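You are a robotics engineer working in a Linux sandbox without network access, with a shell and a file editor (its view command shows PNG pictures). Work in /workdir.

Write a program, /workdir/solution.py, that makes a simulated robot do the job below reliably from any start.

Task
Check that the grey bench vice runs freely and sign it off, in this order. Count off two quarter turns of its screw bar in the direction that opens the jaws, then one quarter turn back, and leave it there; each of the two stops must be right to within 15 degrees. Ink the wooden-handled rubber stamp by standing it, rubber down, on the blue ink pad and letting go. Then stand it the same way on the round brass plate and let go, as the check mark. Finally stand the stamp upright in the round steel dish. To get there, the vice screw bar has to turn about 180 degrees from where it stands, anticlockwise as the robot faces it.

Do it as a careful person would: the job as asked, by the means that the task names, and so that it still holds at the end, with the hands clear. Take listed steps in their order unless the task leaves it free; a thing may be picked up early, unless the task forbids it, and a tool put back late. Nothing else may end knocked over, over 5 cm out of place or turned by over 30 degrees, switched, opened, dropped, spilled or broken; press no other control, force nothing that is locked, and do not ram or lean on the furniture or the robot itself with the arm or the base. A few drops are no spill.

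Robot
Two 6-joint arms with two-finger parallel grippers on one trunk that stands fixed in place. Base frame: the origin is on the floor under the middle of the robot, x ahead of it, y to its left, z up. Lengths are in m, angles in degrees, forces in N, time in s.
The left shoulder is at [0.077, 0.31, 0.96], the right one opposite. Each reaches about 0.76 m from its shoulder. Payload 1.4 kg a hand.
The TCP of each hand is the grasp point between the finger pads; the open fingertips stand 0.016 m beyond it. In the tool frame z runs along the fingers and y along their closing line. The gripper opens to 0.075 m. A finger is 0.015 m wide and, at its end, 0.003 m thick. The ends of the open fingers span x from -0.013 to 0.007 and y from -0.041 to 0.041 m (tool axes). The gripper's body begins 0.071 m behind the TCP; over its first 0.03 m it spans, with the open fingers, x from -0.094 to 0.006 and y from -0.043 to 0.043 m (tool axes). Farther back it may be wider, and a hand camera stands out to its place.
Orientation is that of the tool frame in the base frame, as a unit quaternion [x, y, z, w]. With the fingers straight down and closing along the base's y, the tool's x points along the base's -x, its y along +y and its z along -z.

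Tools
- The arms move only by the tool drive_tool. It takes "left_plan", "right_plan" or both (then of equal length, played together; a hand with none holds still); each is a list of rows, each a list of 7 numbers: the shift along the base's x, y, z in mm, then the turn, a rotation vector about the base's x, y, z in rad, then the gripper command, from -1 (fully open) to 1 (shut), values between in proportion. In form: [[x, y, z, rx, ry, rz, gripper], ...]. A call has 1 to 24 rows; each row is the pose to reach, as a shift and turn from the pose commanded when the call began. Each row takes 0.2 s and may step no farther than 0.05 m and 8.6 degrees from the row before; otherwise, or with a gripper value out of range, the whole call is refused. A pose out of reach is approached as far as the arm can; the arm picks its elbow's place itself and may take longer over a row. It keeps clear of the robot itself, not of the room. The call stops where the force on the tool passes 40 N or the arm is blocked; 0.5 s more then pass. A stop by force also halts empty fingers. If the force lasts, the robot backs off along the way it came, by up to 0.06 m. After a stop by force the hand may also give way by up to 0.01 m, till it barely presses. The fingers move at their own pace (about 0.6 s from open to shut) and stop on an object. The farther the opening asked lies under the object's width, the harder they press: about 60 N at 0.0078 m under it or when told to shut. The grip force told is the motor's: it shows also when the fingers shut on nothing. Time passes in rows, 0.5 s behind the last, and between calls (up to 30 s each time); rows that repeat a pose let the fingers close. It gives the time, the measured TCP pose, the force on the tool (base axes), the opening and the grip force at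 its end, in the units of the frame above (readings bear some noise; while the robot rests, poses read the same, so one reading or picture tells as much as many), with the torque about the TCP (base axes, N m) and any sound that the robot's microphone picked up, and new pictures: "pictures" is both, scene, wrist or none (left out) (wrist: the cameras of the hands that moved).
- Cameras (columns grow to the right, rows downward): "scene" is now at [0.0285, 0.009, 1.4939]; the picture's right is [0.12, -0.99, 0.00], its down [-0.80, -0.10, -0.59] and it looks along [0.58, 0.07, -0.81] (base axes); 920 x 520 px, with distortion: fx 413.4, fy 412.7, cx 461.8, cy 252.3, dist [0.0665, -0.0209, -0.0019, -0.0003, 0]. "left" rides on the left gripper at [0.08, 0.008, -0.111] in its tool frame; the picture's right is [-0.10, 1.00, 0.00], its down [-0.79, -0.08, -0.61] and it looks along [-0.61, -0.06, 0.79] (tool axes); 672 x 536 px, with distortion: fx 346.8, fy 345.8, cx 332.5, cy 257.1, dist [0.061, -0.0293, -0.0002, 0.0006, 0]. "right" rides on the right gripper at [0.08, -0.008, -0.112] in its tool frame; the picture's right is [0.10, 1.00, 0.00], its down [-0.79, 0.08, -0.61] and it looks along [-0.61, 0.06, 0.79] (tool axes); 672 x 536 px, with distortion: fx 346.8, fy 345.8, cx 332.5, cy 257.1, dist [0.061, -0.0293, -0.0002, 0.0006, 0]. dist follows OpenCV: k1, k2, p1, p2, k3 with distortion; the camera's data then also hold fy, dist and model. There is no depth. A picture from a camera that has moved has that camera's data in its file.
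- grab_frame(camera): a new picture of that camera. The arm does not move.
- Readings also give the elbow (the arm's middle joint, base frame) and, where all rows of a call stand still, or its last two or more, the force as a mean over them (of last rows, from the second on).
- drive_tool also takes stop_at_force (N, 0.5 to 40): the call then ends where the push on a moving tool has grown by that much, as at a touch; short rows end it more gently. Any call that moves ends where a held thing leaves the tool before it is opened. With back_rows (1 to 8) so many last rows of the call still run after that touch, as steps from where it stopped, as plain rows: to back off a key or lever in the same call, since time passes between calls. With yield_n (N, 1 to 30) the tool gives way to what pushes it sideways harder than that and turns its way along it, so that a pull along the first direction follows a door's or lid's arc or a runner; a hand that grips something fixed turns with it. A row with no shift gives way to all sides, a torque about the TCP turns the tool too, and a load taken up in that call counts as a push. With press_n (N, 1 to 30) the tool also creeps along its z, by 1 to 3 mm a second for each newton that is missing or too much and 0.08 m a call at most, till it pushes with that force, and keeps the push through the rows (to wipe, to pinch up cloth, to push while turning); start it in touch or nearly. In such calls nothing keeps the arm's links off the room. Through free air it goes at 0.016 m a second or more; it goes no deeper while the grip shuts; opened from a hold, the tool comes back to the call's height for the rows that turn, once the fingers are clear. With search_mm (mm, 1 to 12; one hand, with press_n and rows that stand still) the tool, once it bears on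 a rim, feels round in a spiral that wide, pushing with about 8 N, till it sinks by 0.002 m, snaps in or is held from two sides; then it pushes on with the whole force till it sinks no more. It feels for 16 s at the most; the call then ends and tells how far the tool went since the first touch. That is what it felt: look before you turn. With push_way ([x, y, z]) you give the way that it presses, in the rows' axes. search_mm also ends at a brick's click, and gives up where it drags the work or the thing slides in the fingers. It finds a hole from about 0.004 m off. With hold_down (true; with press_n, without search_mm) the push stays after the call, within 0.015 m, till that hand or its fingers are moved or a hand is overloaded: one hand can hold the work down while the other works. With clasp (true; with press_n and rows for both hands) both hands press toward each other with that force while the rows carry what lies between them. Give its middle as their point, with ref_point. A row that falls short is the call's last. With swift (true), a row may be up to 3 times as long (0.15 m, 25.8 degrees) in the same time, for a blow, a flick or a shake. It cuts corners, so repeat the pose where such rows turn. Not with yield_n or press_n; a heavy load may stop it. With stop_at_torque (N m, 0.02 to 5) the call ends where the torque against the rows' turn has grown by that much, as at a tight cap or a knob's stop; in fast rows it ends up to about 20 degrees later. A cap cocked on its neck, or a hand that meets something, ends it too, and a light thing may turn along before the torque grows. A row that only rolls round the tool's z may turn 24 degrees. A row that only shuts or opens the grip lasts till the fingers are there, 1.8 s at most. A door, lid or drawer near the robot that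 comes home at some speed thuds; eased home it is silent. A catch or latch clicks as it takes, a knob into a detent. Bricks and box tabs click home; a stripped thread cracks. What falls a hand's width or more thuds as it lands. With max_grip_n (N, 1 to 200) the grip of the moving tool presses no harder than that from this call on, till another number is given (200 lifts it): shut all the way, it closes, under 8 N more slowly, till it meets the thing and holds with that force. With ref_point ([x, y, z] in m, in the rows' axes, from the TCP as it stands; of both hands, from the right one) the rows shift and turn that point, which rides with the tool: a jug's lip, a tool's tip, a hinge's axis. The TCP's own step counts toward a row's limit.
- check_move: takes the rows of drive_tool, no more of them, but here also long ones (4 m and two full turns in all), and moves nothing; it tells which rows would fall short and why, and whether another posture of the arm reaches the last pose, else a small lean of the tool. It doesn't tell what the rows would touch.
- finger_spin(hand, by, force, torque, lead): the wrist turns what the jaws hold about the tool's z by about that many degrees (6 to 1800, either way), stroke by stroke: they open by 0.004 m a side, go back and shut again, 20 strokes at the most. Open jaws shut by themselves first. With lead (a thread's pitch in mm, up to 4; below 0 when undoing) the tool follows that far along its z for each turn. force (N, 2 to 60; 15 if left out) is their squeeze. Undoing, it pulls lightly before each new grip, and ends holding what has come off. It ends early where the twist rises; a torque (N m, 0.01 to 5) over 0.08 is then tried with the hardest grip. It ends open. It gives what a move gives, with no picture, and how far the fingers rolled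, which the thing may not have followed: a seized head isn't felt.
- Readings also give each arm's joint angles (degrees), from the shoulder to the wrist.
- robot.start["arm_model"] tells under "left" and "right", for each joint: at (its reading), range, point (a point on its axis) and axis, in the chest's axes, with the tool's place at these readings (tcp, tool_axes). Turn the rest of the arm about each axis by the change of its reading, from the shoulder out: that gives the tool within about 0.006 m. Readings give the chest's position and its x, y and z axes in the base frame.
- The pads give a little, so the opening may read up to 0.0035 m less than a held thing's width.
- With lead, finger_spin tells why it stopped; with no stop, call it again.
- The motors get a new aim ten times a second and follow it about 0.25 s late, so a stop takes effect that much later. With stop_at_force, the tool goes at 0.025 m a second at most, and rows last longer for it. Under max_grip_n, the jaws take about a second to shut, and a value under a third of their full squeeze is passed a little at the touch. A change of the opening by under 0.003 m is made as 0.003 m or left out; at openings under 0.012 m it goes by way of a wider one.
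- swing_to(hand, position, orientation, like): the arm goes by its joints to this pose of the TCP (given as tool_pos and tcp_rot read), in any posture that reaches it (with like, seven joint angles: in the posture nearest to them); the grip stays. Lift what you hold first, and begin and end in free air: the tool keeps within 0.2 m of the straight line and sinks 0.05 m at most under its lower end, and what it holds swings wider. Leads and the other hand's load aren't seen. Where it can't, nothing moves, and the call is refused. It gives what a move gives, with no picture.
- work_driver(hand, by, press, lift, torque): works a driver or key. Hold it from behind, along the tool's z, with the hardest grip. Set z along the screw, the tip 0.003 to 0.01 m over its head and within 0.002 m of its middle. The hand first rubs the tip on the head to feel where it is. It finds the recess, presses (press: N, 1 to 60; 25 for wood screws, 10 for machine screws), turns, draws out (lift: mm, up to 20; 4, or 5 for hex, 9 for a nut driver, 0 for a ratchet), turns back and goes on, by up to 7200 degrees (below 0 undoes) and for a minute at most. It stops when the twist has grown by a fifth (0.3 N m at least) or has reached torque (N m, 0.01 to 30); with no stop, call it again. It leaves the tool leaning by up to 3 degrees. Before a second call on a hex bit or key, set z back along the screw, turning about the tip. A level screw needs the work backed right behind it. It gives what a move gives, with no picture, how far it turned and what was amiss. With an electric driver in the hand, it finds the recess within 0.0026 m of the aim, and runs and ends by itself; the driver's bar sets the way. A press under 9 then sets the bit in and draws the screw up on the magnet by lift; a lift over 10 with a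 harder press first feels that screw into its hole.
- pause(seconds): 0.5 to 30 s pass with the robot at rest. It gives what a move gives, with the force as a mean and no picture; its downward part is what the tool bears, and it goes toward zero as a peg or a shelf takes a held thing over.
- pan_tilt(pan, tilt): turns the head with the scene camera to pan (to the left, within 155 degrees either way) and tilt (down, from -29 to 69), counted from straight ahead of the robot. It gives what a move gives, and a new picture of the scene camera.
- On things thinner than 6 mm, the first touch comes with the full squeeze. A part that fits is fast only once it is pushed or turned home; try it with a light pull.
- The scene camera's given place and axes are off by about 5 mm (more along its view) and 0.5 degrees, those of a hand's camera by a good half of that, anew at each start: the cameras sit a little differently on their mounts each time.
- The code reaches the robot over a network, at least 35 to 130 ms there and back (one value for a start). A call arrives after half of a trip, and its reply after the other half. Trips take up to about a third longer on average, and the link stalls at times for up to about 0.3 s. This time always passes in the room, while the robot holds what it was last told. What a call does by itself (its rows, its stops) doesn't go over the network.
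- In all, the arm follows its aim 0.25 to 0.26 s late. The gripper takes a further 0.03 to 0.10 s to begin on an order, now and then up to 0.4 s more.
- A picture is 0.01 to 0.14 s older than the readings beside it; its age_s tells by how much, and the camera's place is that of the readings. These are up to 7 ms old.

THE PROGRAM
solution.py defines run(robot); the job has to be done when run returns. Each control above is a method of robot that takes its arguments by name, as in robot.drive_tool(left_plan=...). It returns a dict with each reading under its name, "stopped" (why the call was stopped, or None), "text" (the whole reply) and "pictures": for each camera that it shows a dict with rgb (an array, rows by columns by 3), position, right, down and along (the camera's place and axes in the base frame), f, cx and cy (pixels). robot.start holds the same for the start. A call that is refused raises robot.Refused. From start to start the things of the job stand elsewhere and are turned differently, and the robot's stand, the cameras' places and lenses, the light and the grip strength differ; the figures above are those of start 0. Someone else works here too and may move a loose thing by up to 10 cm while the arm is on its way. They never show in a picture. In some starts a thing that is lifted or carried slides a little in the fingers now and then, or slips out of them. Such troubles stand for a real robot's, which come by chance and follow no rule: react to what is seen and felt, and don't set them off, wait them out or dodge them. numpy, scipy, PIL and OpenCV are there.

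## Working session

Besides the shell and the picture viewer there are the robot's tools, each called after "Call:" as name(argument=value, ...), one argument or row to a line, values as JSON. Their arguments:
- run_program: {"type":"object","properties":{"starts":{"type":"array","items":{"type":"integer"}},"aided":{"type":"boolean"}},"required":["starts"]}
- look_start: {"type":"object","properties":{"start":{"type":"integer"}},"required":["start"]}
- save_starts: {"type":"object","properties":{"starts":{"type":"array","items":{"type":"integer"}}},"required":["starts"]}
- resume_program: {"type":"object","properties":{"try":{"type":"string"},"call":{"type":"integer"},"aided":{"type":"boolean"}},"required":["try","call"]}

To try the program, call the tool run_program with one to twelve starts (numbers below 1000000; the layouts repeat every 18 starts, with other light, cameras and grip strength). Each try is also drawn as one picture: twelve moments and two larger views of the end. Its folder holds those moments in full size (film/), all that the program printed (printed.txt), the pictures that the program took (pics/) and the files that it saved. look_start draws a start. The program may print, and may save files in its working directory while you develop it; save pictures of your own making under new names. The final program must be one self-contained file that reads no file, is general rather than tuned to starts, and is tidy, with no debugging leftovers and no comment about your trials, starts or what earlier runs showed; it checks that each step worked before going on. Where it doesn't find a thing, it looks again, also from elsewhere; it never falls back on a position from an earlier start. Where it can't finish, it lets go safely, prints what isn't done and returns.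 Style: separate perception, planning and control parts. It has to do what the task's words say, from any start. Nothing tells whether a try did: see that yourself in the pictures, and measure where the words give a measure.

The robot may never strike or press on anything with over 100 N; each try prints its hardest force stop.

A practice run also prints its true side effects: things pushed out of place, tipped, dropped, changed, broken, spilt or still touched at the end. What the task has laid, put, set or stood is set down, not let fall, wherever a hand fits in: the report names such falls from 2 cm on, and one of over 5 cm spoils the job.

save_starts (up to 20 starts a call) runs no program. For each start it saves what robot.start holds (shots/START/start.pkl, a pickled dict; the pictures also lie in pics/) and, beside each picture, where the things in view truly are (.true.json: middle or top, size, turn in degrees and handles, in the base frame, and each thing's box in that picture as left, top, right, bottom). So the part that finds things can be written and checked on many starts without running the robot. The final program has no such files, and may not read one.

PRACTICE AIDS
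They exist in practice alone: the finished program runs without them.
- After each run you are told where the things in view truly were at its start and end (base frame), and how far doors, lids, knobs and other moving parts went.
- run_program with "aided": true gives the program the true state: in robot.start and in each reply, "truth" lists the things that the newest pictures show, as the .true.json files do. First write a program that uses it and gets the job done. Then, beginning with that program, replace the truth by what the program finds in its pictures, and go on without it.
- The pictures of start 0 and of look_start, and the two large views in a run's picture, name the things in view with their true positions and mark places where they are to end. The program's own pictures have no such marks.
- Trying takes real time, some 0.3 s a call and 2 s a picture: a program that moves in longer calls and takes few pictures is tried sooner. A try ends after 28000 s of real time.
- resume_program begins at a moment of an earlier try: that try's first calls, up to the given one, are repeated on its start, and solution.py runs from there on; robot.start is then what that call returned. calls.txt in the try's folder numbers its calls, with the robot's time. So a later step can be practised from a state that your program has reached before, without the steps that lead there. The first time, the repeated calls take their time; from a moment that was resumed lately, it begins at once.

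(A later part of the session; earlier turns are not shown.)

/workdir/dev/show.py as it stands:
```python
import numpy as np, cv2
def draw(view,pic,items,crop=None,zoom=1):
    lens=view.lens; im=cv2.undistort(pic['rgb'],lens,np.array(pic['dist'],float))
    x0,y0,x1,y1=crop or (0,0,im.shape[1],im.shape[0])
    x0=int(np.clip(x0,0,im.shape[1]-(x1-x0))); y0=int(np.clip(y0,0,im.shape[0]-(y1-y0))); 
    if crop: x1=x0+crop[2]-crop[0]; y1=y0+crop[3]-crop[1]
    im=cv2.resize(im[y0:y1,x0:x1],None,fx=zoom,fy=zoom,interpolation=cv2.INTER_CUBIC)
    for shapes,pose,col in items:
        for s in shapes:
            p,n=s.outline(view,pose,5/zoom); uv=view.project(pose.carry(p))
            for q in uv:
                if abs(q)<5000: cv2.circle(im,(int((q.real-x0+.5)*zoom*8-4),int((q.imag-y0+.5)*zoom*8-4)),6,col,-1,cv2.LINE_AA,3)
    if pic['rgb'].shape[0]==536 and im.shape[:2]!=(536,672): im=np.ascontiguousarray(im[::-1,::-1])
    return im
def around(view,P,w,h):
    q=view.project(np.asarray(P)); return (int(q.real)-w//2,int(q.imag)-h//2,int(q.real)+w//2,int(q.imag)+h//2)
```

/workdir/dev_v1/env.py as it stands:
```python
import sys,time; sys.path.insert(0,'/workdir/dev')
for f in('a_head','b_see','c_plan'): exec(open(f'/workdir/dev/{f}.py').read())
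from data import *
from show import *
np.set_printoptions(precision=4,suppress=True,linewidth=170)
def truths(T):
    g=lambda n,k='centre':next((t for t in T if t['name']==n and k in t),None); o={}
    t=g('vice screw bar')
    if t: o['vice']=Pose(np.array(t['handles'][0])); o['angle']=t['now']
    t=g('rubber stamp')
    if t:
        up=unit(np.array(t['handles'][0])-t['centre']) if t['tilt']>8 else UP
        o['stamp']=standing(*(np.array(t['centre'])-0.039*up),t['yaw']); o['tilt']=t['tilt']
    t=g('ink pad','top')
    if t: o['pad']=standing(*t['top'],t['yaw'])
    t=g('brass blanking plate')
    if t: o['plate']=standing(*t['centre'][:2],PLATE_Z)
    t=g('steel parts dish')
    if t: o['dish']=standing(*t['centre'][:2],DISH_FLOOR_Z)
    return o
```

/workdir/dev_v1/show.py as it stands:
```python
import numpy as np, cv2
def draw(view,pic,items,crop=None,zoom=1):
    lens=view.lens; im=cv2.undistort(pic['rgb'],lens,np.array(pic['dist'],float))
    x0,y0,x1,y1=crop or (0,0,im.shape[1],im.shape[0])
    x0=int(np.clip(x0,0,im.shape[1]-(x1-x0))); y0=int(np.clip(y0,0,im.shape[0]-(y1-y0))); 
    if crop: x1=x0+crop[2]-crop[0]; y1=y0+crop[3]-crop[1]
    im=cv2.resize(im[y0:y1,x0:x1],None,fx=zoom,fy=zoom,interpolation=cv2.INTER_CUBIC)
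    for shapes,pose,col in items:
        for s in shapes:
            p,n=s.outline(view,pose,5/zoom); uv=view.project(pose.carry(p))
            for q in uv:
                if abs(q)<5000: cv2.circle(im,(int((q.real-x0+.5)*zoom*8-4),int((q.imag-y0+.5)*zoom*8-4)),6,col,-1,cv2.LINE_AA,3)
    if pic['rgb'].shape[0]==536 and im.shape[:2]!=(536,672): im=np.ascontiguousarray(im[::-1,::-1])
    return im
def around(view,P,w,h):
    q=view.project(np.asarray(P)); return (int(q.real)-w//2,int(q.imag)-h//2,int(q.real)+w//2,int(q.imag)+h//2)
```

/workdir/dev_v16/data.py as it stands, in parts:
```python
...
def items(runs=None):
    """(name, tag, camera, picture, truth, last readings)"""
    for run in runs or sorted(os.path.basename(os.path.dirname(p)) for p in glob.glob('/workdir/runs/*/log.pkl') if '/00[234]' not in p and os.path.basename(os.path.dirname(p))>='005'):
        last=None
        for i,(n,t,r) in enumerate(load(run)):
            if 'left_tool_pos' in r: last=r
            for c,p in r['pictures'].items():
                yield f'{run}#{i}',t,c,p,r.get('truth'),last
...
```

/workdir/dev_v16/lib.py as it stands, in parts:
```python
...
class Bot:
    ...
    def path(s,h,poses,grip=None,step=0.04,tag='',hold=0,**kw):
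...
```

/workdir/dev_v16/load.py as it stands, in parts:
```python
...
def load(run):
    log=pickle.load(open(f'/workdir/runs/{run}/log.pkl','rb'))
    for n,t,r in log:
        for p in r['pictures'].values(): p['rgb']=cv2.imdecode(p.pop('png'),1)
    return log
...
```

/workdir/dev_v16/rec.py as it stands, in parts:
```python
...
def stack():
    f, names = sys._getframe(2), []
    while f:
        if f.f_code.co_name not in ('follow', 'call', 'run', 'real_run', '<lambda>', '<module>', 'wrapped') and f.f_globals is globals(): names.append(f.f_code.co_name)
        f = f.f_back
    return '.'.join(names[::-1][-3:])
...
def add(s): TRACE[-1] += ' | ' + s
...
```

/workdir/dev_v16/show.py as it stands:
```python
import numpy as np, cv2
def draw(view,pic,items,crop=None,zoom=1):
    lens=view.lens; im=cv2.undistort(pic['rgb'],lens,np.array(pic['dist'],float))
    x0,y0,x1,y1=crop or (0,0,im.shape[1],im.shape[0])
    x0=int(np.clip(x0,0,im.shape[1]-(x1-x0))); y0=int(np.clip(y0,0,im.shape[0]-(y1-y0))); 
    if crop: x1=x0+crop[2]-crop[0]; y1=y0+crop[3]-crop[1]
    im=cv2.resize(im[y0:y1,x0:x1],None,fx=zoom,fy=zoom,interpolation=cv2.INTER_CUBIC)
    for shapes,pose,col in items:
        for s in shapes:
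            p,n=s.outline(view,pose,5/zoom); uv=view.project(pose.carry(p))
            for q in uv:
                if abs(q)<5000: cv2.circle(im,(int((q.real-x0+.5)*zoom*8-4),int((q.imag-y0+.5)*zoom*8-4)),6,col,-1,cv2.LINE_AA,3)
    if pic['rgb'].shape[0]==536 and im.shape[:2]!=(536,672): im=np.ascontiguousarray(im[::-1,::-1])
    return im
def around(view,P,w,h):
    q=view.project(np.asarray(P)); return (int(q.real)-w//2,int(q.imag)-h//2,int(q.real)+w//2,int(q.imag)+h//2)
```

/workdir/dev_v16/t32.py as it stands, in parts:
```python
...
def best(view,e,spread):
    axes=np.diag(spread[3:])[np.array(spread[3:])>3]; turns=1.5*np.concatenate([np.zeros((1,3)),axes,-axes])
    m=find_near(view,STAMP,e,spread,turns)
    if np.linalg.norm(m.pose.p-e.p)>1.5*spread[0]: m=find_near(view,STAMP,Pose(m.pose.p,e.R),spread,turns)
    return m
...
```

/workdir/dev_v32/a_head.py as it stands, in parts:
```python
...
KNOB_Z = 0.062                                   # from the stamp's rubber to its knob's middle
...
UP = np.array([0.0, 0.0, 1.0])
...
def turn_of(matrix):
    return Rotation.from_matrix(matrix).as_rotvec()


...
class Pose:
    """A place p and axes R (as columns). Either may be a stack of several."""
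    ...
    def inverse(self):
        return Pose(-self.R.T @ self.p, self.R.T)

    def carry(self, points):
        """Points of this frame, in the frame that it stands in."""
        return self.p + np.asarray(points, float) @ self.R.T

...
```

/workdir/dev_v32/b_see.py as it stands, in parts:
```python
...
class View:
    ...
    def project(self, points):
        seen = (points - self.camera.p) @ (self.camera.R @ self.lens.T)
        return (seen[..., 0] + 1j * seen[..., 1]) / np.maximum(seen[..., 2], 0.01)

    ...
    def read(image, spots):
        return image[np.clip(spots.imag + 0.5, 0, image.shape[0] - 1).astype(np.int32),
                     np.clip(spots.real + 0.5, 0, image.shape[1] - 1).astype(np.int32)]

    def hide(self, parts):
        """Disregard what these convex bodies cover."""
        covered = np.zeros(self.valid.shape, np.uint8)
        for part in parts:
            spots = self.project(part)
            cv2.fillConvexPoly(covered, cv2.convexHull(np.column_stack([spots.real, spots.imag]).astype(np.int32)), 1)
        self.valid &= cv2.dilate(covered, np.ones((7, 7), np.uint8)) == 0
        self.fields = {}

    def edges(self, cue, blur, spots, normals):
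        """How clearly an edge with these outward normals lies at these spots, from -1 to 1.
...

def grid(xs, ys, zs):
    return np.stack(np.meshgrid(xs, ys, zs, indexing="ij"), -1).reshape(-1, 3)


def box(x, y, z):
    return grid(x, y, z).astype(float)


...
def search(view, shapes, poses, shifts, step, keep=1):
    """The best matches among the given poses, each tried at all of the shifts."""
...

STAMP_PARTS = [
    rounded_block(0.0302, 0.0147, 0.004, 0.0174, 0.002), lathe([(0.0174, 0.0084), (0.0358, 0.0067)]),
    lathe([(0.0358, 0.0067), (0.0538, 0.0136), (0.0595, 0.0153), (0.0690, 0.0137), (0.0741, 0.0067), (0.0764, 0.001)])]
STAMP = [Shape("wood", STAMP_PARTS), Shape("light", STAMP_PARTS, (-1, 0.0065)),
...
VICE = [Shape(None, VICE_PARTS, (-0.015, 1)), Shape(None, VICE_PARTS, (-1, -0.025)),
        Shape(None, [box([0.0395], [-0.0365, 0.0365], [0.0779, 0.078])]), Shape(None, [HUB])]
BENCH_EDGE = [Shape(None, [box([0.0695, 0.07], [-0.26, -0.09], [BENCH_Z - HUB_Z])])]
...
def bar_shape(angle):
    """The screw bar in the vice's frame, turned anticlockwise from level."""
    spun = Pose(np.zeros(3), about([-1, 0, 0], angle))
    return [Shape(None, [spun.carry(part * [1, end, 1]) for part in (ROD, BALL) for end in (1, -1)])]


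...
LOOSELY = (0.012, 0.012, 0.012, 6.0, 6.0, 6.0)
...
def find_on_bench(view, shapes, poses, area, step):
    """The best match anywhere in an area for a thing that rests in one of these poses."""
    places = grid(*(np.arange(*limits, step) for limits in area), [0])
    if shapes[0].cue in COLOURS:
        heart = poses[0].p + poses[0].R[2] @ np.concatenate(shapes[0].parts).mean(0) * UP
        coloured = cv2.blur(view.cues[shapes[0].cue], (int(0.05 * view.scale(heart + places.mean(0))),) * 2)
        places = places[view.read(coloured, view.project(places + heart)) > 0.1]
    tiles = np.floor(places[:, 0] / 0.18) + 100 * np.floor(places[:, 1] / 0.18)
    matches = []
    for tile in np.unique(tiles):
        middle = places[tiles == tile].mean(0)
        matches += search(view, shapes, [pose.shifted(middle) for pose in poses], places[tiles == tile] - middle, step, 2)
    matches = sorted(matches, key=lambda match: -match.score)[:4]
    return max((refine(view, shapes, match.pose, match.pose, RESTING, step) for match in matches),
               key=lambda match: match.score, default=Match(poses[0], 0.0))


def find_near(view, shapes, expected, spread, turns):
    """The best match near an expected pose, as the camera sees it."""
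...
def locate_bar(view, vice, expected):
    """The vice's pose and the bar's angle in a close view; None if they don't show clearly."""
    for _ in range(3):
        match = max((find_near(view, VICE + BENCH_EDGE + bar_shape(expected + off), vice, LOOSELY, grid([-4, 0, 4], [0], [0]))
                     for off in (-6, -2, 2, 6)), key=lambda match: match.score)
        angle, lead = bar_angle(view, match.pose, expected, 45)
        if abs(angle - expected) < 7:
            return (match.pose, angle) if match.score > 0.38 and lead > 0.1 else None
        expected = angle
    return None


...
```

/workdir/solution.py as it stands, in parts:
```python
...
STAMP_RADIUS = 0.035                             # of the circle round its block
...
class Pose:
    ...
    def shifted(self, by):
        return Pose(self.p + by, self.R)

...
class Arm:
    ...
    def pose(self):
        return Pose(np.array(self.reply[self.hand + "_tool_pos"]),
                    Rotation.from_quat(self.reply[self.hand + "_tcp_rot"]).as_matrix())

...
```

```bash
cd /workdir && cat > dev/t70.py <<'EOF'
# in-hand drift of the stamp between the grasp look and the later looks, over all recorded runs
import glob,pickle,os
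exec(open('/workdir/dev/env.py').read())
R=[];starts=set()
for d in sorted(glob.glob('/workdir/runs/*/finds.pkl')):
    d=os.path.dirname(d)
    if os.path.basename(d)[:3] in('024',): continue
    log=pickle.load(open(d+'/log.pkl','rb')); F=pickle.load(open(d+'/finds.pkl','rb')); best={}
    for f in F:
        if f[1]=='stamp' and len(f)>6 and f[6]>.4: best[f[0]]=f
    prev=None
    for i,f in sorted(best.items()):
        n,tag,r=log[i]
        hand=[c for c in r['pictures'] if c!='scene']
        if not hand: continue
        h=hand[0]
        if r[h+'_finger_gap']>.05: prev=None; continue
        tool=Pose(np.array(r[h+'_tool_pos']),Rotation.from_quat(r[h+'_tcp_rot']).as_matrix())
        held=tool.inverse()@Pose(f[4],f[5]); knob=held.carry(KNOB_Z*UP)
        exp=tool.inverse()@Pose(f[2],f[3])
        dk=1000*(knob-exp.carry(KNOB_Z*UP)); dr=np.degrees(turn_of(held.R@exp.R.T))
        R.append((np.linalg.norm(dk),np.linalg.norm(dr),os.path.basename(d),i,'first' if prev is None else 'later',dk.round(1),dr.round(0),r[h+'_finger_gap']))
        prev=held; starts.add(os.path.basename(d)[4:])
print(len(R),len(starts))
for k in('first','later'):
    a=np.array([r[:2] for r in R if r[4]==k]); print(k,len(a),np.percentile(a,[50,90,99,100],axis=0).T)
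for r in sorted(R,key=lambda r:-(r[0]/3+r[1]/6))[:14]: print(*r[2:])
EOF
python3 dev/t70.py
```

```text
608 64
first 292 [[2.1574 3.8367 7.2758 8.5971]
 [0.8099 1.9878 4.4642 8.6193]]
later 316 [[0.6301 1.3937 2.5802 4.6936]
 [0.4521 0.9682 2.3665 3.4031]]
008_start2 153 first [1.3 8.5 0.4] [ 4. -0. -8.] 0.0292
021_start11 62 first [ 3.1 -5.2  4. ] [-3. -1.  4.] 0.0291
031_start23 74 first [-5.8 -1.3  5.1] [-0.  3.  0.] 0.0292
009_start14 228 first [ 1.8 -6.  -4.1] [ 0. -3.  1.] 0.0292
009_start14 181 first [ 0.1 -6.6 -0.2] [ 1. -0.  3.] 0.0292
009_start14 204 first [-0.8 -5.8  3.5] [1. 2. 1.] 0.029
009_start14 158 first [-2.6 -5.9  0.5] [-0.  1.  1.] 0.0292
021_start11 115 first [ 0.8 -4.9  1.6] [-1. -2.  1.] 0.0289
030_start23 45 first [-0.8 -4.9  1.6] [2. 0. 1.] 0.0288
031_start3 155 first [-2.3 -4.4  1.9] [-1.  2. -1.] 0.029
014_start21 76 first [ 1.6  3.5 -1. ] [2. 0. 4.] 0.0292
029_start11 59 first [-0.7 -5.8  0.3] [ 1. -0.  0.] 0.0289
015_start104 120 first [-4.1 -2.8  0.9] [-1.  1. -0.] 0.0289
031_start7 106 later [-2.9 -1.6  3.3] [-1.  2.  1.] 0.0288
```

```bash
cd /workdir && awk 'length > 120 {print FILENAME": "FNR": "length": "$0}' dev/[a-e]_*.py; python3 - <<'EOF'
import ast,re,collections
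src=open('/workdir/solution.py').read(); t=ast.parse(src)
names=set()
for n in ast.walk(t):
    if isinstance(n,(ast.FunctionDef,ast.ClassDef)): names.add(n.name)
    if isinstance(n,ast.Name) and isinstance(n.ctx,ast.Store): names.add(n.id)
    if isinstance(n,ast.Attribute) and isinstance(n.ctx,ast.Store): names.add(n.attr)
    if isinstance(n,ast.arg): names.add(n.arg)
    if isinstance(n,ast.alias): names.add(n.asname or n.name)
c=collections.Counter(re.findall(r'[A-Za-z_]\w*',src))
print('once only:',[n for n in sorted(names) if c[n]<2])
for f in ast.walk(t):
    if isinstance(f,ast.FunctionDef):
        st={n.id for n in ast.walk(f) if isinstance(n,ast.Name) and isinstance(n.ctx,ast.Store)}|{a.arg for a in f.args.args}
        ld={n.id for n in ast.walk(f) if isinstance(n,ast.Name) and isinstance(n.ctx,ast.Load)}
        u=st-ld-{'_','self'}
        if u: print(f.name,u)
EOF
cat dev/t46.sh; cat build.sh
```

```text
dev/b_see.py: 124: 122:             order = cv2.convexHull(np.column_stack([spots.real, spots.imag]).astype(np.float32), returnPoints=False)[:, 0]
dev/b_see.py: 177: 121:             found = view.edges(shape.cue, width / 5, spots[:, None] + width * ticks * normals[:, None], normals[:, None])
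dev/b_see.py: 195: 125:     return np.concatenate([box([-half_length + a, half_length - a], [-half_width + b, half_width - b], [bottom + c, top - c])
dev/b_see.py: 209: 127:     np.concatenate([box([0.018], [-0.0365, 0.0365], [-0.02, 0.0335]), box([0.0395, 0.07], [-0.0365, 0.0365], [-0.02, 0.078])]),
dev/b_see.py: 212: 133:     np.concatenate([box([0.086, 0.182], [-0.083, 0.083], [-0.046, -0.031]), box([0.074, 0.194], [-0.071, 0.071], [-0.046, -0.031])])]
dev/b_see.py: 223: 125:     finger = np.concatenate([box([-0.014, 0.008], [-0.001, 0.006], [0.018]), box([-0.06, 0.008], [-0.001, 0.044], [-0.065])])
dev/b_see.py: 255: 122:         matches += search(view, shapes, [pose.shifted(middle) for pose in poses], places[tiles == tile] - middle, step, 2)
dev/b_see.py: 297: 126:         match = max((find_near(view, VICE + BENCH_EDGE + bar_shape(expected + off), vice, LOOSELY, grid([-4, 0, 4], [0], [0]))
dev/c_plan.py: 195: 129:         if thing is not None and np.linalg.norm((way - thing.carry(middle))[:, :2], axis=1).min() < radius + STAMP_RADIUS + 0.01:
dev/c_plan.py: 295: 121:     shifts = [[0, 0, 0], [0, -0.03, 0.015], [-0.005, 0.03, 0.015], [0, -0.06, 0.015], [-0.01, 0, 0.04], [0, -0.08, 0.03]]
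once only: ['__matmul__', 'run']
cd /workdir; export OMP_NUM_THREADS=1; python3 dev/t46.py 0 $1 & python3 dev/t46.py 1 $1; wait
python3 - <<'P'
import pickle,numpy as np
R=pickle.load(open('/tmp/r0.pkl','rb'))+pickle.load(open('/tmp/r1.pkl','rb'))
for k in R[0][1]:
  for shot in (False,True):
    X=[(n,r[k]) for n,r in R if n.startswith('shot')==shot]; A=np.array([x for n,x in X])
    print(k,'shots' if shot else 'runs','true',np.percentile(A[:,0],[0,2,5,20,50]).round(2),'false',np.percentile(A[:,3],[50,95,100]).round(2),'err',np.percentile(A[:,1],[50,95]).round(1),'yaw',np.percentile(A[:,2],[50,95]).round(1))
    print('   low',' '.join(f'{n}:{x[0]:.2f}' for n,x in sorted(X,key=lambda t:t[1][0])[:7]),'| wrong',' '.join(f'{n}:{x[1]:.0f}mm{x[2]:.0f}°' for n,x in X if x[1]>10 or x[2]>12)[:300])
P
#!/bin/sh
# build.sh [dev [extra.py]]
cd /workdir && cat dev/a_head.py dev/b_see.py dev/c_plan.py dev/d_arm.py dev/e_job.py > solution.py
[ "$1" = dev ] && cat dev/rec.py $2 >> solution.py
python3 -c "import runpy; runpy.run_path('solution.py')" && wc -l solution.py
```

```bash
cd /workdir && python3 - <<'EOF'
def sub(f,pairs):
    s=open(f).read()
    for a,b in pairs:
        assert s.count(a)==1,(f,a)
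        s=s.replace(a,b)
    open(f,'w').write(s)
sub('dev/b_see.py',[
("""            spots = self.project(part)
            cv2.fillConvexPoly(covered, cv2.convexHull(np.column_stack([spots.real, spots.imag]).astype(np.int32)), 1)
""","""            cv2.fillConvexPoly(covered, cv2.convexHull(as_pairs(self.project(part), np.int32)), 1)
"""),
("""def grid(xs, ys, zs):
    return np.stack(np.meshgrid(xs, ys, zs, indexing="ij"), -1).reshape(-1, 3)


def box(x, y, z):
    return grid(x, y, z).astype(float)
""","""def as_pairs(spots, kind):
    return np.column_stack([spots.real, spots.imag]).astype(kind)


def grid(xs, ys, zs):
    return np.stack(np.meshgrid(xs, ys, zs, indexing="ij"), -1).reshape(-1, 3)


def box(x, y, z):
    return grid(x, y, z).astype(float)
"""),
("""cv2.convexHull(np.column_stack([spots.real, spots.imag]).astype(np.float32), returnPoints=False)""",
 """cv2.convexHull(as_pairs(spots, np.float32), returnPoints=False)"""),
("""            found = view.edges(shape.cue, width / 5, spots[:, None] + width * ticks * normals[:, None], normals[:, None])
""","""            across = spots[:, None] + width * ticks * normals[:, None]
            found = view.edges(shape.cue, width / 5, across, normals[:, None])
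"""),
("""    return np.concatenate([box([-half_length + a, half_length - a], [-half_width + b, half_width - b], [bottom + c, top - c])
""","""    both = np.array([-1, 1])
    return np.concatenate([box(both * (half_length - a), both * (half_width - b), [bottom + c, top - c])
"""),
("""    np.concatenate([box([0.018], [-0.0365, 0.0365], [-0.02, 0.0335]), box([0.0395, 0.07], [-0.0365, 0.0365], [-0.02, 0.078])]),
""","""    np.concatenate([box([0.018], [-0.0365, 0.0365], [-0.02, 0.0335]),
                    box([0.0395, 0.07], [-0.0365, 0.0365], [-0.02, 0.078])]),
"""),
("""    np.concatenate([box([0.086, 0.182], [-0.083, 0.083], [-0.046, -0.031]), box([0.074, 0.194], [-0.071, 0.071], [-0.046, -0.031])])]
""","""    np.concatenate([box([0.086, 0.182], [-0.083, 0.083], [-0.046, -0.031]),
                    box([0.074, 0.194], [-0.071, 0.071], [-0.046, -0.031])])]
"""),
("""    finger = np.concatenate([box([-0.014, 0.008], [-0.001, 0.006], [0.018]), box([-0.06, 0.008], [-0.001, 0.044], [-0.065])])
""","""    finger = np.concatenate([box([-0.014, 0.008], [-0.001, 0.006], [0.018]),
                             box([-0.06, 0.008], [-0.001, 0.044], [-0.065])])
"""),
("""        middle = places[tiles == tile].mean(0)
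        matches += search(view, shapes, [pose.shifted(middle) for pose in poses], places[tiles == tile] - middle, step, 2)
""","""        patch = places[tiles == tile]
        middle = patch.mean(0)
        matches += search(view, shapes, [pose.shifted(middle) for pose in poses], patch - middle, step, keep=2)
"""),
("""    for _ in range(3):
        match = max((find_near(view, VICE + BENCH_EDGE + bar_shape(expected + off), vice, LOOSELY, grid([-4, 0, 4], [0], [0]))
""","""    turns = grid([-4, 0, 4], [0], [0])
    for _ in range(3):
        match = max((find_near(view, VICE + BENCH_EDGE + bar_shape(expected + off), vice, LOOSELY, turns)
"""),
("""

STAMP_PARTS = [""","""

# The things' forms. The stamp's origin is in its rubber, the vice's in its hub, and the others' in the
# surface to stand on.
STAMP_PARTS = ["""),
])
sub('dev/c_plan.py',[
("""        if thing is not None and np.linalg.norm((way - thing.carry(middle))[:, :2], axis=1).min() < radius + STAMP_RADIUS + 0.01:
            height = max(height, top + 0.034)
""","""        if thing is None:
            continue
        if np.linalg.norm((way - thing.carry(middle))[:, :2], axis=1).min() < radius + STAMP_RADIUS + 0.01:
            height = max(height, top + 0.034)
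"""),
("""    shifts = [[0, 0, 0], [0, -0.03, 0.015], [-0.005, 0.03, 0.015], [0, -0.06, 0.015], [-0.01, 0, 0.04], [0, -0.08, 0.03]]
""","""    shifts = [[0, 0, 0], [0, -0.03, 0.015], [-0.005, 0.03, 0.015],
              [0, -0.06, 0.015], [-0.01, 0, 0.04], [0, -0.08, 0.03]]
"""),
])
EOF
./build.sh && awk 'length > 120' solution.py | wc -l && time sh dev/t46.sh 2>&1 | cut -c1-330
```

```text
1165 solution.py
0
stamp runs true [0.65 0.7  0.78 0.85 0.88] false [0.4  0.44 0.46] err [0.8 1.9] yaw [1.5 8.5]
   low 307#108:0.65 309#109:0.66 307#84:0.66 307#85:0.67 307#31:0.70 307#33:0.71 307#32:0.71 | wrong 111#107:2mm14° 307#31:0mm14° 307#84:1mm14° 307#108:4mm34°
stamp shots true [0.85 0.87 0.87 0.88 0.89] false [0.41 0.49 0.51] err [4.5 9.3] yaw [1.2 5.4]
   low shot456:0.85 shot7:0.87 shot420:0.87 shot439:0.87 shot415:0.87 shot448:0.87 shot432:0.87 | wrong shot420:12mm19° shot432:11mm1°
plate runs true [0.71 0.72 0.75 0.83 0.92] false [0.14 0.22 0.35] err [1.  2.1] yaw [0. 0.]
   low 309#31:0.71 309#54:0.71 309#109:0.71 309#82:0.72 307#84:0.72 307#85:0.72 307#33:0.73 | wrong 
plate shots true [0.81 0.83 0.86 0.91 0.93] false [0.13 0.25 0.35] err [3.4 6.2] yaw [0. 0.]
   low shot12:0.81 shot2:0.82 shot433:0.83 shot434:0.86 shot407:0.86 shot453:0.87 shot435:0.87 | wrong 
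real	2m39.317s
user	4m46.865s
sys	0m2.705s
```

Call:
run_program(
  starts=[512,513,514,515,516,517,7218,7219,7220,7221,7222,7223],
  aided=false,
)

```text
start 512: the program ran to its end; ended at 271 s after 115 calls; force stops 0; side effects: none; picture: runs/033_start512/film.png
truly, at the start (base frame, m): vice screw bar middle [0.325, 0.16, 0.896], turned to 0.0 degrees (shut 0.0, open 200.0); rubber stamp middle [0.599, -0.179, 0.889], turned -156.0 degrees; ink pad top [0.44, -0.026, 0.864], turned -92.0 degrees; brass blanking plate middle [0.447, -0.179, 0.854], turned 101.0 degrees; steel parts dish middle [0.581, -0.423, 0.871], turned -3.0 degrees; vice jaw middle [0.4, 0.16, 0.92], slid to 0.0 (shut 0.0, open 0.08); ink pad middle [0.476, -0.027, 0.858], turned -92.0 degrees; pipe stub middle [0.715, -0.39, 0.913], turned -90.0 degrees; pipe stub middle [0.715, -0.43, 0.913], turned -105.0 degrees; pipe stand middle [0.715, -0.45, 0.867], turned -90.0 degrees; blue test piece middle [0.75, -0.26, 0.921], turned -50.0 degrees; pipe stub middle [0.715, -0.47, 0.913], turned -120.0 degrees; steel tray middle [0.75, -0.2, 0.862], turned -92.0 degrees; red test piece middle [0.75, -0.2, 0.921], turned -70.0 degrees; kitchen scale tare button middle [0.704, 0.075, 0.869], slid to -0.0 (shut 0.0, open 0.002); pipe stub middle [0.715, -0.51, 0.913], turned -135.0 degrees
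truly, at the end (base frame, m): vice screw bar middle [0.323, 0.16, 0.896], turned to 89.3 degrees (shut 0.0, open 200.0); rubber stamp middle [0.583, -0.424, 0.903], turned -122.0 degrees; ink pad top [0.44, -0.026, 0.864], turned -92.0 degrees; brass blanking plate middle [0.447, -0.179, 0.854], turned 101.0 degrees; steel parts dish middle [0.581, -0.423, 0.871], turned -2.0 degrees; vice jaw middle [0.398, 0.16, 0.92], slid to 0.0015 (shut 0.0, open 0.08)
truly, parts that move: vice screw bar turns from 0 (shut) to 200 (open) degrees: 0 at the start, 0 to 181.3 on the way, 89.3 at the end; vice jaw slides from 0 (shut) to 80 (open) mm: 0 at the start, 0 to 3 on the way, 1.5 at the end; kitchen scale tare button slides from 0 (shut) to 2 (open) mm: -0 at the start, -0 to -0 on the way, -0 at the end; crimper power switch turns from 0 (shut) to 60 (open) degrees: 0 at the start, 0 to 0 on the way, 0 at the end
The vice is checked and signed off.

start 513: the program ran to its end; ended at 245 s after 100 calls; force stops 0; side effects: none; picture: runs/033_start513/film.png
truly, at the start (base frame, m): vice screw bar middle [0.325, 0.16, 0.896], turned to 0.0 degrees (shut 0.0, open 200.0); rubber stamp middle [0.548, -0.207, 0.889], turned -140.0 degrees; ink pad top [0.506, -0.03, 0.864], turned 65.0 degrees; brass blanking plate middle [0.439, -0.197, 0.854], turned 73.0 degrees; steel parts dish middle [0.497, -0.379, 0.871], turned 7.0 degrees; vice jaw middle [0.4, 0.16, 0.92], slid to 0.0 (shut 0.0, open 0.08); ink pad middle [0.473, -0.015, 0.858], turned 65.0 degrees; pipe stub middle [0.715, -0.39, 0.913], turned -90.0 degrees; pipe stub middle [0.715, -0.43, 0.913], turned -105.0 degrees; pipe stand middle [0.715, -0.45, 0.867], turned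 -90.0 degrees; blue test piece middle [0.75, -0.26, 0.921], turned -50.0 degrees; pipe stub middle [0.715, -0.47, 0.913], turned -120.0 degrees; steel tray middle [0.75, -0.2, 0.862], turned -92.0 degrees; red test piece middle [0.75, -0.2, 0.921], turned -70.0 degrees; pipe stub middle [0.715, -0.51, 0.913], turned -135.0 degrees; kitchen scale tare button middle [0.704, 0.075, 0.869], slid to -0.0 (shut 0.0, open 0.002)
truly, at the end (base frame, m): vice screw bar middle [0.323, 0.16, 0.896], turned to 89.2 degrees (shut 0.0, open 200.0); rubber stamp middle [0.499, -0.379, 0.903], turned -133.0 degrees; ink pad top [0.506, -0.03, 0.864], turned 65.0 degrees; brass blanking plate middle [0.439, -0.197, 0.854], turned 73.0 degrees; steel parts dish middle [0.497, -0.379, 0.871], turned 8.0 degrees; vice jaw middle [0.398, 0.16, 0.92], slid to 0.0015 (shut 0.0, open 0.08)
truly, parts that move: vice screw bar turns from 0 (shut) to 200 (open) degrees: 0 at the start, 0 to 175.9 on the way, 89.2 at the end; vice jaw slides from 0 (shut) to 80 (open) mm: 0 at the start, 0 to 2.9 on the way, 1.5 at the end; kitchen scale tare button slides from 0 (shut) to 2 (open) mm: -0 at the start, -0 to -0 on the way, -0 at the end
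The vice is checked and signed off.

start 514: the program ran to its end; ended at 254 s after 105 calls; force stops 0; side effects: none; picture: runs/033_start514/film.png
truly, at the start (base frame, m): vice screw bar middle [0.325, 0.21, 0.896], turned to 0.0 degrees (shut 0.0, open 200.0); rubber stamp middle [0.632, -0.049, 0.889], turned 79.0 degrees; ink pad top [0.498, 0.054, 0.864], turned -89.0 degrees; brass blanking plate middle [0.475, -0.116, 0.854], turned -108.0 degrees; steel parts dish middle [0.489, -0.305, 0.871], turned -27.0 degrees; vice jaw middle [0.4, 0.21, 0.92], slid to 0.0 (shut 0.0, open 0.08); ink pad middle [0.534, 0.055, 0.858], turned -89.0 degrees; pipe stub middle [0.715, -0.34, 0.913], turned -90.0 degrees; pipe stub middle [0.715, -0.38, 0.913], turned -105.0 degrees; pipe stand middle [0.715, -0.4, 0.867], turned -90.0 degrees; pipe stub middle [0.715, -0.42, 0.913], turned -120.0 degrees; kitchen scale tare button middle [0.704, 0.125, 0.869], slid to -0.0 (shut 0.0, open 0.002); pipe stub middle [0.715, -0.46, 0.913], turned -135.0 degrees
truly, at the end (base frame, m): vice screw bar middle [0.323, 0.21, 0.896], turned to 93.6 degrees (shut 0.0, open 200.0); rubber stamp middle [0.49, -0.308, 0.903], turned 69.0 degrees; ink pad top [0.498, 0.055, 0.864], turned -89.0 degrees; brass blanking plate middle [0.475, -0.116, 0.854], turned -108.0 degrees; steel parts dish middle [0.489, -0.305, 0.871], turned -27.0 degrees; vice jaw middle [0.398, 0.21, 0.92], slid to 0.0016 (shut 0.0, open 0.08)
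truly, parts that move: vice screw bar turns from 0 (shut) to 200 (open) degrees: 0 at the start, 0 to 178.3 on the way, 93.6 at the end; vice jaw slides from 0 (shut) to 80 (open) mm: 0 at the start, 0 to 3 on the way, 1.6 at the end; kitchen scale tare button slides from 0 (shut) to 2 (open) mm: -0 at the start, -0 to -0 on the way, -0 at the end; outlet valve turns from 0 (shut) to 90 (open) degrees: 0 at the start, 0 to 0 on the way, 0 at the end
The vice is checked and signed off.

start 515: the program ran to its end; ended at 260 s after 112 calls; force stops 0; side effects: none; picture: runs/033_start515/film.png
truly, at the start (base frame, m): vice screw bar middle [0.325, 0.21, 0.896], turned to 0.0 degrees (shut 0.0, open 200.0); rubber stamp middle [0.589, -0.136, 0.889], turned 90.0 degrees; ink pad top [0.512, 0.047, 0.864], turned -65.0 degrees; brass blanking plate middle [0.499, -0.105, 0.854], turned 180.0 degrees; steel parts dish middle [0.554, -0.384, 0.871], turned 174.0 degrees; vice jaw middle [0.4, 0.21, 0.92], slid to 0.0 (shut 0.0, open 0.08); pipe stub middle [0.715, -0.34, 0.913], turned -90.0 degrees; pipe stub middle [0.715, -0.38, 0.913], turned -105.0 degrees; pipe stand middle [0.715, -0.4, 0.867], turned -90.0 degrees; pipe stub middle [0.715, -0.42, 0.913], turned -120.0 degrees; pipe stub middle [0.715, -0.46, 0.913], turned -135.0 degrees; blue test piece middle [0.75, -0.21, 0.921], turned -50.0 degrees; ink pad middle [0.545, 0.062, 0.858], turned -65.0 degrees; steel tray middle [0.75, -0.15, 0.862], turned -92.0 degrees; red test piece middle [0.75, -0.15, 0.921], turned -70.0 degrees; stop end middle [0.713, -0.553, 0.873], turned -90.0 degrees
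truly, at the end (base frame, m): vice screw bar middle [0.323, 0.21, 0.896], turned to 92.5 degrees (shut 0.0, open 200.0); rubber stamp middle [0.561, -0.381, 0.903], turned 114.0 degrees; ink pad top [0.512, 0.047, 0.864], turned -65.0 degrees; brass blanking plate middle [0.499, -0.105, 0.854], turned 180.0 degrees; steel parts dish middle [0.554, -0.384, 0.871], turned 174.0 degrees; vice jaw middle [0.398, 0.21, 0.92], slid to 0.0015 (shut 0.0, open 0.08)
truly, parts that move: vice screw bar turns from 0 (shut) to 200 (open) degrees: 0 at the start, 0 to 180.5 on the way, 92.5 at the end; vice jaw slides from 0 (shut) to 80 (open) mm: 0 at the start, 0 to 3 on the way, 1.5 at the end; kitchen scale tare button slides from 0 (shut) to 2 (open) mm: -0 at the start, -0 to -0 on the way, -0 at the end; crimper power switch turns from 0 (shut) to 60 (open) degrees: 0 at the start, 0 to 0 on the way, 0 at the end
The vice is checked and signed off.

start 516: the program ran to its end; ended at 302 s after 127 calls; force stops 0; side effects: none; picture: runs/033_start516/film.png
truly, at the start (base frame, m): vice screw bar middle [0.325, 0.21, 0.896], turned to 0.0 degrees (shut 0.0, open 200.0); rubber stamp middle [0.618, -0.155, 0.889], turned 4.0 degrees; ink pad top [0.588, 0.064, 0.864], turned 132.0 degrees; brass blanking plate middle [0.496, -0.129, 0.854], turned 4.0 degrees; steel parts dish middle [0.477, -0.32, 0.871], turned 122.0 degrees; vice jaw middle [0.4, 0.21, 0.92], slid to 0.0 (shut 0.0, open 0.08); ink pad middle [0.561, 0.04, 0.858], turned 132.0 degrees; pipe stub middle [0.715, -0.34, 0.913], turned -90.0 degrees; pipe stub middle [0.715, -0.38, 0.913], turned -105.0 degrees; pipe stand middle [0.715, -0.4, 0.867], turned -90.0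 degrees; pipe stub middle [0.715, -0.42, 0.913], turned -120.0 degrees; kitchen scale tare button middle [0.704, 0.125, 0.869], slid to -0.0 (shut 0.0, open 0.002); pipe stub middle [0.715, -0.46, 0.913], turned -135.0 degrees
truly, at the end (base frame, m): vice screw bar middle [0.323, 0.21, 0.896], turned to 96.1 degrees (shut 0.0, open 200.0); rubber stamp middle [0.48, -0.323, 0.903], turned -91.0 degrees; ink pad top [0.588, 0.064, 0.864], turned 132.0 degrees; brass blanking plate middle [0.496, -0.129, 0.854], turned 4.0 degrees; steel parts dish middle [0.477, -0.32, 0.871], turned 123.0 degrees; vice jaw middle [0.398, 0.21, 0.92], slid to 0.0016 (shut 0.0, open 0.08)
truly, parts that move: vice screw bar turns from 0 (shut) to 200 (open) degrees: 0 at the start, 0 to 182 on the way, 96.1 at the end; vice jaw slides from 0 (shut) to 80 (open) mm: 0 at the start, 0 to 3 on the way, 1.6 at the end; kitchen scale tare button slides from 0 (shut) to 2 (open) mm: -0 at the start, -0 to -0 on the way, -0 at the end; outlet valve turns from 0 (shut) to 90 (open) degrees: 0 at the start, 0 to 0 on the way, 0 at the end
The vice is checked and signed off.

start 517: the program ran to its end; ended at 250 s after 104 calls; force stops 0; side effects: none; picture: runs/033_start517/film.png
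truly, at the start (base frame, m): vice screw bar middle [0.325, 0.21, 0.896], turned to 0.0 degrees (shut 0.0, open 200.0); rubber stamp middle [0.616, -0.096, 0.889], turned -72.0 degrees; ink pad top [0.488, 0.023, 0.864], turned -61.0 degrees; brass blanking plate middle [0.503, -0.113, 0.854], turned -92.0 degrees; steel parts dish middle [0.503, -0.294, 0.871], turned 74.0 degrees; vice jaw middle [0.4, 0.21, 0.92], slid to 0.0 (shut 0.0, open 0.08); pipe stub middle [0.715, -0.34, 0.913], turned -90.0 degrees; pipe stub middle [0.715, -0.38, 0.913], turned -105.0 degrees; pipe stand middle [0.715, -0.4, 0.867], turned -90.0 degrees; pipe stub middle [0.715, -0.42, 0.913], turned -120.0 degrees; ink pad middle [0.52, 0.04, 0.858], turned -61.0 degrees; pipe stub middle [0.715, -0.46, 0.913], turned -135.0 degrees; blue test piece middle [0.75, -0.21, 0.921], turned -50.0 degrees; steel tray middle [0.75, -0.15, 0.862], turned -92.0 degrees; red test piece middle [0.75, -0.15, 0.921], turned -70.0 degrees; stop end middle [0.713, -0.553, 0.873], turned -90.0 degrees
truly, at the end (base frame, m): vice screw bar middle [0.323, 0.21, 0.896], turned to 91.0 degrees (shut 0.0, open 200.0); rubber stamp middle [0.505, -0.292, 0.903], turned -75.0 degrees; ink pad top [0.488, 0.023, 0.864], turned -61.0 degrees; brass blanking plate middle [0.503, -0.113, 0.854], turned -92.0 degrees; steel parts dish middle [0.503, -0.294, 0.871], turned 74.0 degrees; vice jaw middle [0.398, 0.21, 0.92], slid to 0.0015 (shut 0.0, open 0.08)
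truly, parts that move: vice screw bar turns from 0 (shut) to 200 (open) degrees: 0 at the start, 0 to 179.8 on the way, 91 at the end; vice jaw slides from 0 (shut) to 80 (open) mm: 0 at the start, 0 to 3 on the way, 1.5 at the end; kitchen scale tare button slides from 0 (shut) to 2 (open) mm: -0 at the start, -0 to -0 on the way, -0 at the end
The vice is checked and signed off.

start 7218: the program ran to its end; ended at 247 s after 101 calls; force stops 0; side effects: none; picture: runs/033_start7218/film.png
truly, at the start (base frame, m): vice screw bar middle [0.375, 0.26, 0.896], turned to 0.0 degrees (shut 0.0, open 200.0); rubber stamp middle [0.65, -0.152, 0.889], turned 17.0 degrees; ink pad top [0.553, 0.05, 0.864], turned -89.0 degrees; brass blanking plate middle [0.532, -0.162, 0.854], turned -84.0 degrees; steel parts dish middle [0.573, -0.347, 0.871], turned 150.0 degrees; vice jaw middle [0.45, 0.26, 0.92], slid to 0.0 (shut 0.0, open 0.08); pipe stub middle [0.765, -0.29, 0.913], turned -90.0 degrees; pipe stub middle [0.765, -0.33, 0.913], turned -105.0 degrees; pipe stand middle [0.765, -0.35, 0.867], turned -90.0 degrees; pipe stub middle [0.765, -0.37, 0.913], turned -120.0 degrees; pipe stub middle [0.765, -0.41, 0.913], turned -135.0 degrees; ink pad middle [0.589, 0.051, 0.858], turned -89.0 degrees; stop end middle [0.763, -0.503, 0.873], turned -90.0 degrees; blue test piece middle [0.8, -0.16, 0.921], turned -50.0 degrees; stop end middle [0.766, -0.541, 0.873], turned -50.0 degrees
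truly, at the end (base frame, m): vice screw bar middle [0.373, 0.26, 0.896], turned to 92.8 degrees (shut 0.0, open 200.0); rubber stamp middle [0.58, -0.349, 0.903], turned 79.0 degrees; ink pad top [0.553, 0.05, 0.864], turned -89.0 degrees; brass blanking plate middle [0.532, -0.162, 0.854], turned -84.0 degrees; steel parts dish middle [0.573, -0.347, 0.871], turned 150.0 degrees; vice jaw middle [0.448, 0.26, 0.92], slid to 0.0015 (shut 0.0, open 0.08)
truly, parts that move: vice screw bar turns from 0 (shut) to 200 (open) degrees: 0 at the start, 0 to 180.9 on the way, 92.8 at the end; vice jaw slides from 0 (shut) to 80 (open) mm: 0 at the start, 0 to 3 on the way, 1.5 at the end; kitchen scale tare button slides from 0 (shut) to 2 (open) mm: -0 at the start, -0 to -0 on the way, -0 at the end; crimper power switch turns from 0 (shut) to 60 (open) degrees: 0 at the start, 0 to 0 on the way, 0 at the end
The vice is checked and signed off.

start 7219: the program ran to its end; ended at 252 s after 102 calls; force stops 0; side effects: none; picture: runs/033_start7219/film.png
truly, at the start (base frame, m): vice screw bar middle [0.325, 0.16, 0.896], turned to 0.0 degrees (shut 0.0, open 200.0); rubber stamp middle [0.621, -0.193, 0.889], turned 84.0 degrees; ink pad top [0.547, 0.006, 0.864], turned 110.0 degrees; brass blanking plate middle [0.48, -0.168, 0.854], turned -161.0 degrees; steel parts dish middle [0.471, -0.353, 0.871], turned 65.0 degrees; vice jaw middle [0.4, 0.16, 0.92], slid to 0.0 (shut 0.0, open 0.08); ink pad middle [0.513, -0.007, 0.858], turned 110.0 degrees; kitchen scale tare button middle [0.704, 0.075, 0.869], slid to -0.0 (shut 0.0, open 0.002); pipe stub middle [0.715, -0.39, 0.913], turned -90.0 degrees; kitchen scale middle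 [0.79, 0.13, 0.859], turned -90.0 degrees; pipe stub middle [0.715, -0.43, 0.913], turned -105.0 degrees; pipe stand middle [0.715, -0.45, 0.867], turned -90.0 degrees; pipe stub middle [0.715, -0.47, 0.913], turned -120.0 degrees; blue test piece middle [0.75, -0.26, 0.921], turned -50.0 degrees
truly, at the end (base frame, m): vice screw bar middle [0.323, 0.16, 0.896], turned to 94.5 degrees (shut 0.0, open 200.0); rubber stamp middle [0.47, -0.355, 0.903], turned 96.0 degrees; ink pad top [0.547, 0.006, 0.864], turned 110.0 degrees; brass blanking plate middle [0.48, -0.168, 0.854], turned -161.0 degrees; steel parts dish middle [0.471, -0.353, 0.871], turned 65.0 degrees; vice jaw middle [0.398, 0.16, 0.92], slid to 0.0016 (shut 0.0, open 0.08)
truly, parts that move: vice screw bar turns from 0 (shut) to 200 (open) degrees: 0 at the start, 0 to 185.4 on the way, 94.5 at the end; vice jaw slides from 0 (shut) to 80 (open) mm: 0 at the start, 0 to 3.1 on the way, 1.6 at the end; kitchen scale tare button slides from 0 (shut) to 2 (open) mm: -0 at the start, -0 to -0 on the way, -0 at the end
The vice is checked and signed off.

start 7220: the program ran to its end; ended at 361 s after 154 calls; force stops 0; side effects: none; picture: runs/033_start7220/film.png
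truly, at the start (base frame, m): vice screw bar middle [0.375, 0.21, 0.896], turned to -0.0 degrees (shut 0.0, open 200.0); rubber stamp middle [0.654, -0.11, 0.889], turned 178.0 degrees; ink pad top [0.524, 0.037, 0.864], turned -63.0 degrees; brass blanking plate middle [0.482, -0.108, 0.854], turned 167.0 degrees; steel parts dish middle [0.591, -0.286, 0.871], turned 77.0 degrees; vice jaw middle [0.45, 0.21, 0.92], slid to -0.0 (shut 0.0, open 0.08); pipe stub middle [0.765, -0.34, 0.913], turned -90.0 degrees; ink pad middle [0.556, 0.054, 0.858], turned -63.0 degrees; pipe stub middle [0.765, -0.38, 0.913], turned -105.0 degrees; pipe stand middle [0.765, -0.4, 0.867], turned -90.0 degrees; pipe stub middle [0.765, -0.42, 0.913], turned -120.0 degrees; pipe stub middle [0.765, -0.46, 0.913], turned -135.0 degrees; blue test piece middle [0.8, -0.21, 0.921], turned -50.0 degrees; steel tray middle [0.8, -0.15, 0.862], turned -92.0 degrees; red test piece middle [0.8, -0.15, 0.921], turned -70.0 degrees; stop end middle [0.763, -0.553, 0.873], turned -90.0 degrees
truly, at the end (base frame, m): vice screw bar middle [0.373, 0.21, 0.896], turned to 95.1 degrees (shut 0.0, open 200.0); rubber stamp middle [0.591, -0.291, 0.903], turned 99.0 degrees; ink pad top [0.524, 0.037, 0.864], turned -63.0 degrees; brass blanking plate middle [0.482, -0.108, 0.854], turned 168.0 degrees; steel parts dish middle [0.591, -0.286, 0.871], turned 77.0 degrees; vice jaw middle [0.448, 0.21, 0.92], slid to 0.0016 (shut 0.0, open 0.08)
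truly, parts that move: vice screw bar turns from 0 (shut) to 200 (open) degrees: -0 at the start, -0 to 184.1 on the way, 95.1 at the end; vice jaw slides from 0 (shut) to 80 (open) mm: -0 at the start, -0 to 3.1 on the way, 1.6 at the end; kitchen scale tare button slides from 0 (shut) to 2 (open) mm: -0 at the start, -0 to -0 on the way, -0 at the end; crimper power switch turns from 0 (shut) to 60 (open) degrees: 0 at the start, 0 to 0 on the way, 0 at the end
Taking the screw bar anew: stopped in row 15 (left hand): the force on the tool changed by as much as was asked; the commanded pose now lies on the row's line, as far along as the tool got.
The vice is checked and signed off.

start 7221: the program ran to its end; ended at 252 s after 101 calls; force stops 0; side effects: none; picture: runs/033_start7221/film.png
truly, at the start (base frame, m): vice screw bar middle [0.325, 0.16, 0.896], turned to 0.0 degrees (shut 0.0, open 200.0); rubber stamp middle [0.608, -0.16, 0.889], turned -152.0 degrees; ink pad top [0.485, 0.011, 0.864], turned -81.0 degrees; brass blanking plate middle [0.486, -0.157, 0.854], turned -117.0 degrees; steel parts dish middle [0.489, -0.361, 0.871], turned 110.0 degrees; vice jaw middle [0.4, 0.16, 0.92], slid to 0.0 (shut 0.0, open 0.08); ink pad middle [0.521, 0.017, 0.858], turned -81.0 degrees; kitchen scale tare button middle [0.704, 0.075, 0.869], slid to -0.0 (shut 0.0, open 0.002); pipe stub middle [0.715, -0.39, 0.913], turned -90.0 degrees; kitchen scale middle [0.79, 0.13, 0.859], turned -90.0 degrees; pipe stub middle [0.715, -0.43, 0.913], turned -105.0 degrees; pipe stand middle [0.715, -0.45, 0.867], turned -90.0 degrees; pipe stub middle [0.715, -0.47, 0.913], turned -120.0 degrees; blue test piece middle [0.75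, -0.26, 0.921], turned -50.0 degrees
truly, at the end (base frame, m): vice screw bar middle [0.323, 0.16, 0.896], turned to 91.7 degrees (shut 0.0, open 200.0); rubber stamp middle [0.492, -0.361, 0.903], turned -121.0 degrees; ink pad top [0.485, 0.011, 0.864], turned -81.0 degrees; brass blanking plate middle [0.486, -0.157, 0.854], turned -117.0 degrees; steel parts dish middle [0.489, -0.361, 0.871], turned 110.0 degrees; vice jaw middle [0.398, 0.16, 0.92], slid to 0.0015 (shut 0.0, open 0.08)
truly, parts that move: vice screw bar turns from 0 (shut) to 200 (open) degrees: 0 at the start, 0 to 177.4 on the way, 91.7 at the end; vice jaw slides from 0 (shut) to 80 (open) mm: 0 at the start, 0 to 3 on the way, 1.5 at the end; kitchen scale tare button slides from 0 (shut) to 2 (open) mm: -0 at the start, -0 to -0 on the way, -0 at the end
The vice is checked and signed off.

start 7222: the program ran to its end; ended at 239 s after 99 calls; force stops 0; side effects: none; picture: runs/033_start7222/film.png
truly, at the start (base frame, m): vice screw bar middle [0.375, 0.21, 0.896], turned to 0.0 degrees (shut 0.0, open 200.0); rubber stamp middle [0.656, -0.2, 0.889], turned -32.0 degrees; ink pad top [0.536, -0.006, 0.864], turned -47.0 degrees; brass blanking plate middle [0.532, -0.138, 0.854], turned -91.0 degrees; steel parts dish middle [0.612, -0.404, 0.871], turned -167.0 degrees; vice jaw middle [0.45, 0.21, 0.92], slid to 0.0 (shut 0.0, open 0.08); ink pad middle [0.563, 0.019, 0.858], turned -47.0 degrees; pipe stub middle [0.765, -0.34, 0.913], turned -90.0 degrees; pipe stub middle [0.765, -0.38, 0.913], turned -105.0 degrees; pipe stand middle [0.765, -0.4, 0.867], turned -90.0 degrees; pipe stub middle [0.765, -0.42, 0.913], turned -120.0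 degrees; pipe stub middle [0.765, -0.46, 0.913], turned -135.0 degrees; blue test piece middle [0.8, -0.21, 0.921], turned -50.0 degrees; steel tray middle [0.8, -0.15, 0.862], turned -92.0 degrees; red test piece middle [0.8, -0.15, 0.921], turned -70.0 degrees; stop end middle [0.763, -0.553, 0.873], turned -90.0 degrees
truly, at the end (base frame, m): vice screw bar middle [0.373, 0.21, 0.896], turned to 89.7 degrees (shut 0.0, open 200.0); rubber stamp middle [0.617, -0.404, 0.903], turned -61.0 degrees; ink pad top [0.536, -0.006, 0.864], turned -47.0 degrees; brass blanking plate middle [0.532, -0.138, 0.854], turned -91.0 degrees; steel parts dish middle [0.612, -0.404, 0.871], turned -167.0 degrees; vice jaw middle [0.448, 0.21, 0.92], slid to 0.0015 (shut 0.0, open 0.08)
truly, parts that move: vice screw bar turns from 0 (shut) to 200 (open) degrees: 0 at the start, 0 to 178.8 on the way, 89.7 at the end; vice jaw slides from 0 (shut) to 80 (open) mm: 0 at the start, 0 to 3 on the way, 1.5 at the end; kitchen scale tare button slides from 0 (shut) to 2 (open) mm: -0 at the start, -0 to -0 on the way, -0 at the end; crimper power switch turns from 0 (shut) to 60 (open) degrees: 0 at the start, 0 to 0 on the way, 0 at the end
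The vice is checked and signed off.

start 7223: the program ran to its end; ended at 312 s after 129 calls; force stops 0; side effects: none; picture: runs/033_start7223/film.png
truly, at the start (base frame, m): vice screw bar middle [0.425, 0.31, 0.896], turned to 0.0 degrees (shut 0.0, open 200.0); rubber stamp middle [0.699, -0.118, 0.889], turned 160.0 degrees; ink pad top [0.662, 0.1, 0.864], turned -2.0 degrees; brass blanking plate middle [0.575, -0.025, 0.854], turned 81.0 degrees; steel parts dish middle [0.544, -0.272, 0.871], turned -90.0 degrees; vice jaw middle [0.5, 0.31, 0.92], slid to 0.0 (shut 0.0, open 0.08); pipe stand middle [0.815, -0.3, 0.867], turned -90.0 degrees; pipe stub middle [0.815, -0.28, 0.913], turned -105.0 degrees; pipe stub middle [0.815, -0.32, 0.913], turned -120.0 degrees; pipe stub middle [0.815, -0.24, 0.913], turned -90.0 degrees; pipe stub middle [0.815, -0.36, 0.913], turned -135.0 degrees; stop end middle [0.813, -0.453, 0.873], turned -90.0 degrees
truly, at the end (base frame, m): vice screw bar middle [0.423, 0.31, 0.896], turned to 91.5 degrees (shut 0.0, open 200.0); rubber stamp middle [0.545, -0.27, 0.903], turned 154.0 degrees; ink pad top [0.662, 0.1, 0.864], turned -2.0 degrees; brass blanking plate middle [0.575, -0.025, 0.854], turned 81.0 degrees; steel parts dish middle [0.544, -0.272, 0.871], turned -90.0 degrees; vice jaw middle [0.498, 0.31, 0.92], slid to 0.0015 (shut 0.0, open 0.08)
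truly, parts that move: vice screw bar turns from 0 (shut) to 200 (open) degrees: 0 at the start, 0 to 178.5 on the way, 91.5 at the end; vice jaw slides from 0 (shut) to 80 (open) mm: 0 at the start, 0 to 3 on the way, 1.5 at the end; kitchen scale tare button slides from 0 (shut) to 2 (open) mm: -0 at the start, -0 to -0 on the way, -0 at the end
The vice is checked and signed off.
```

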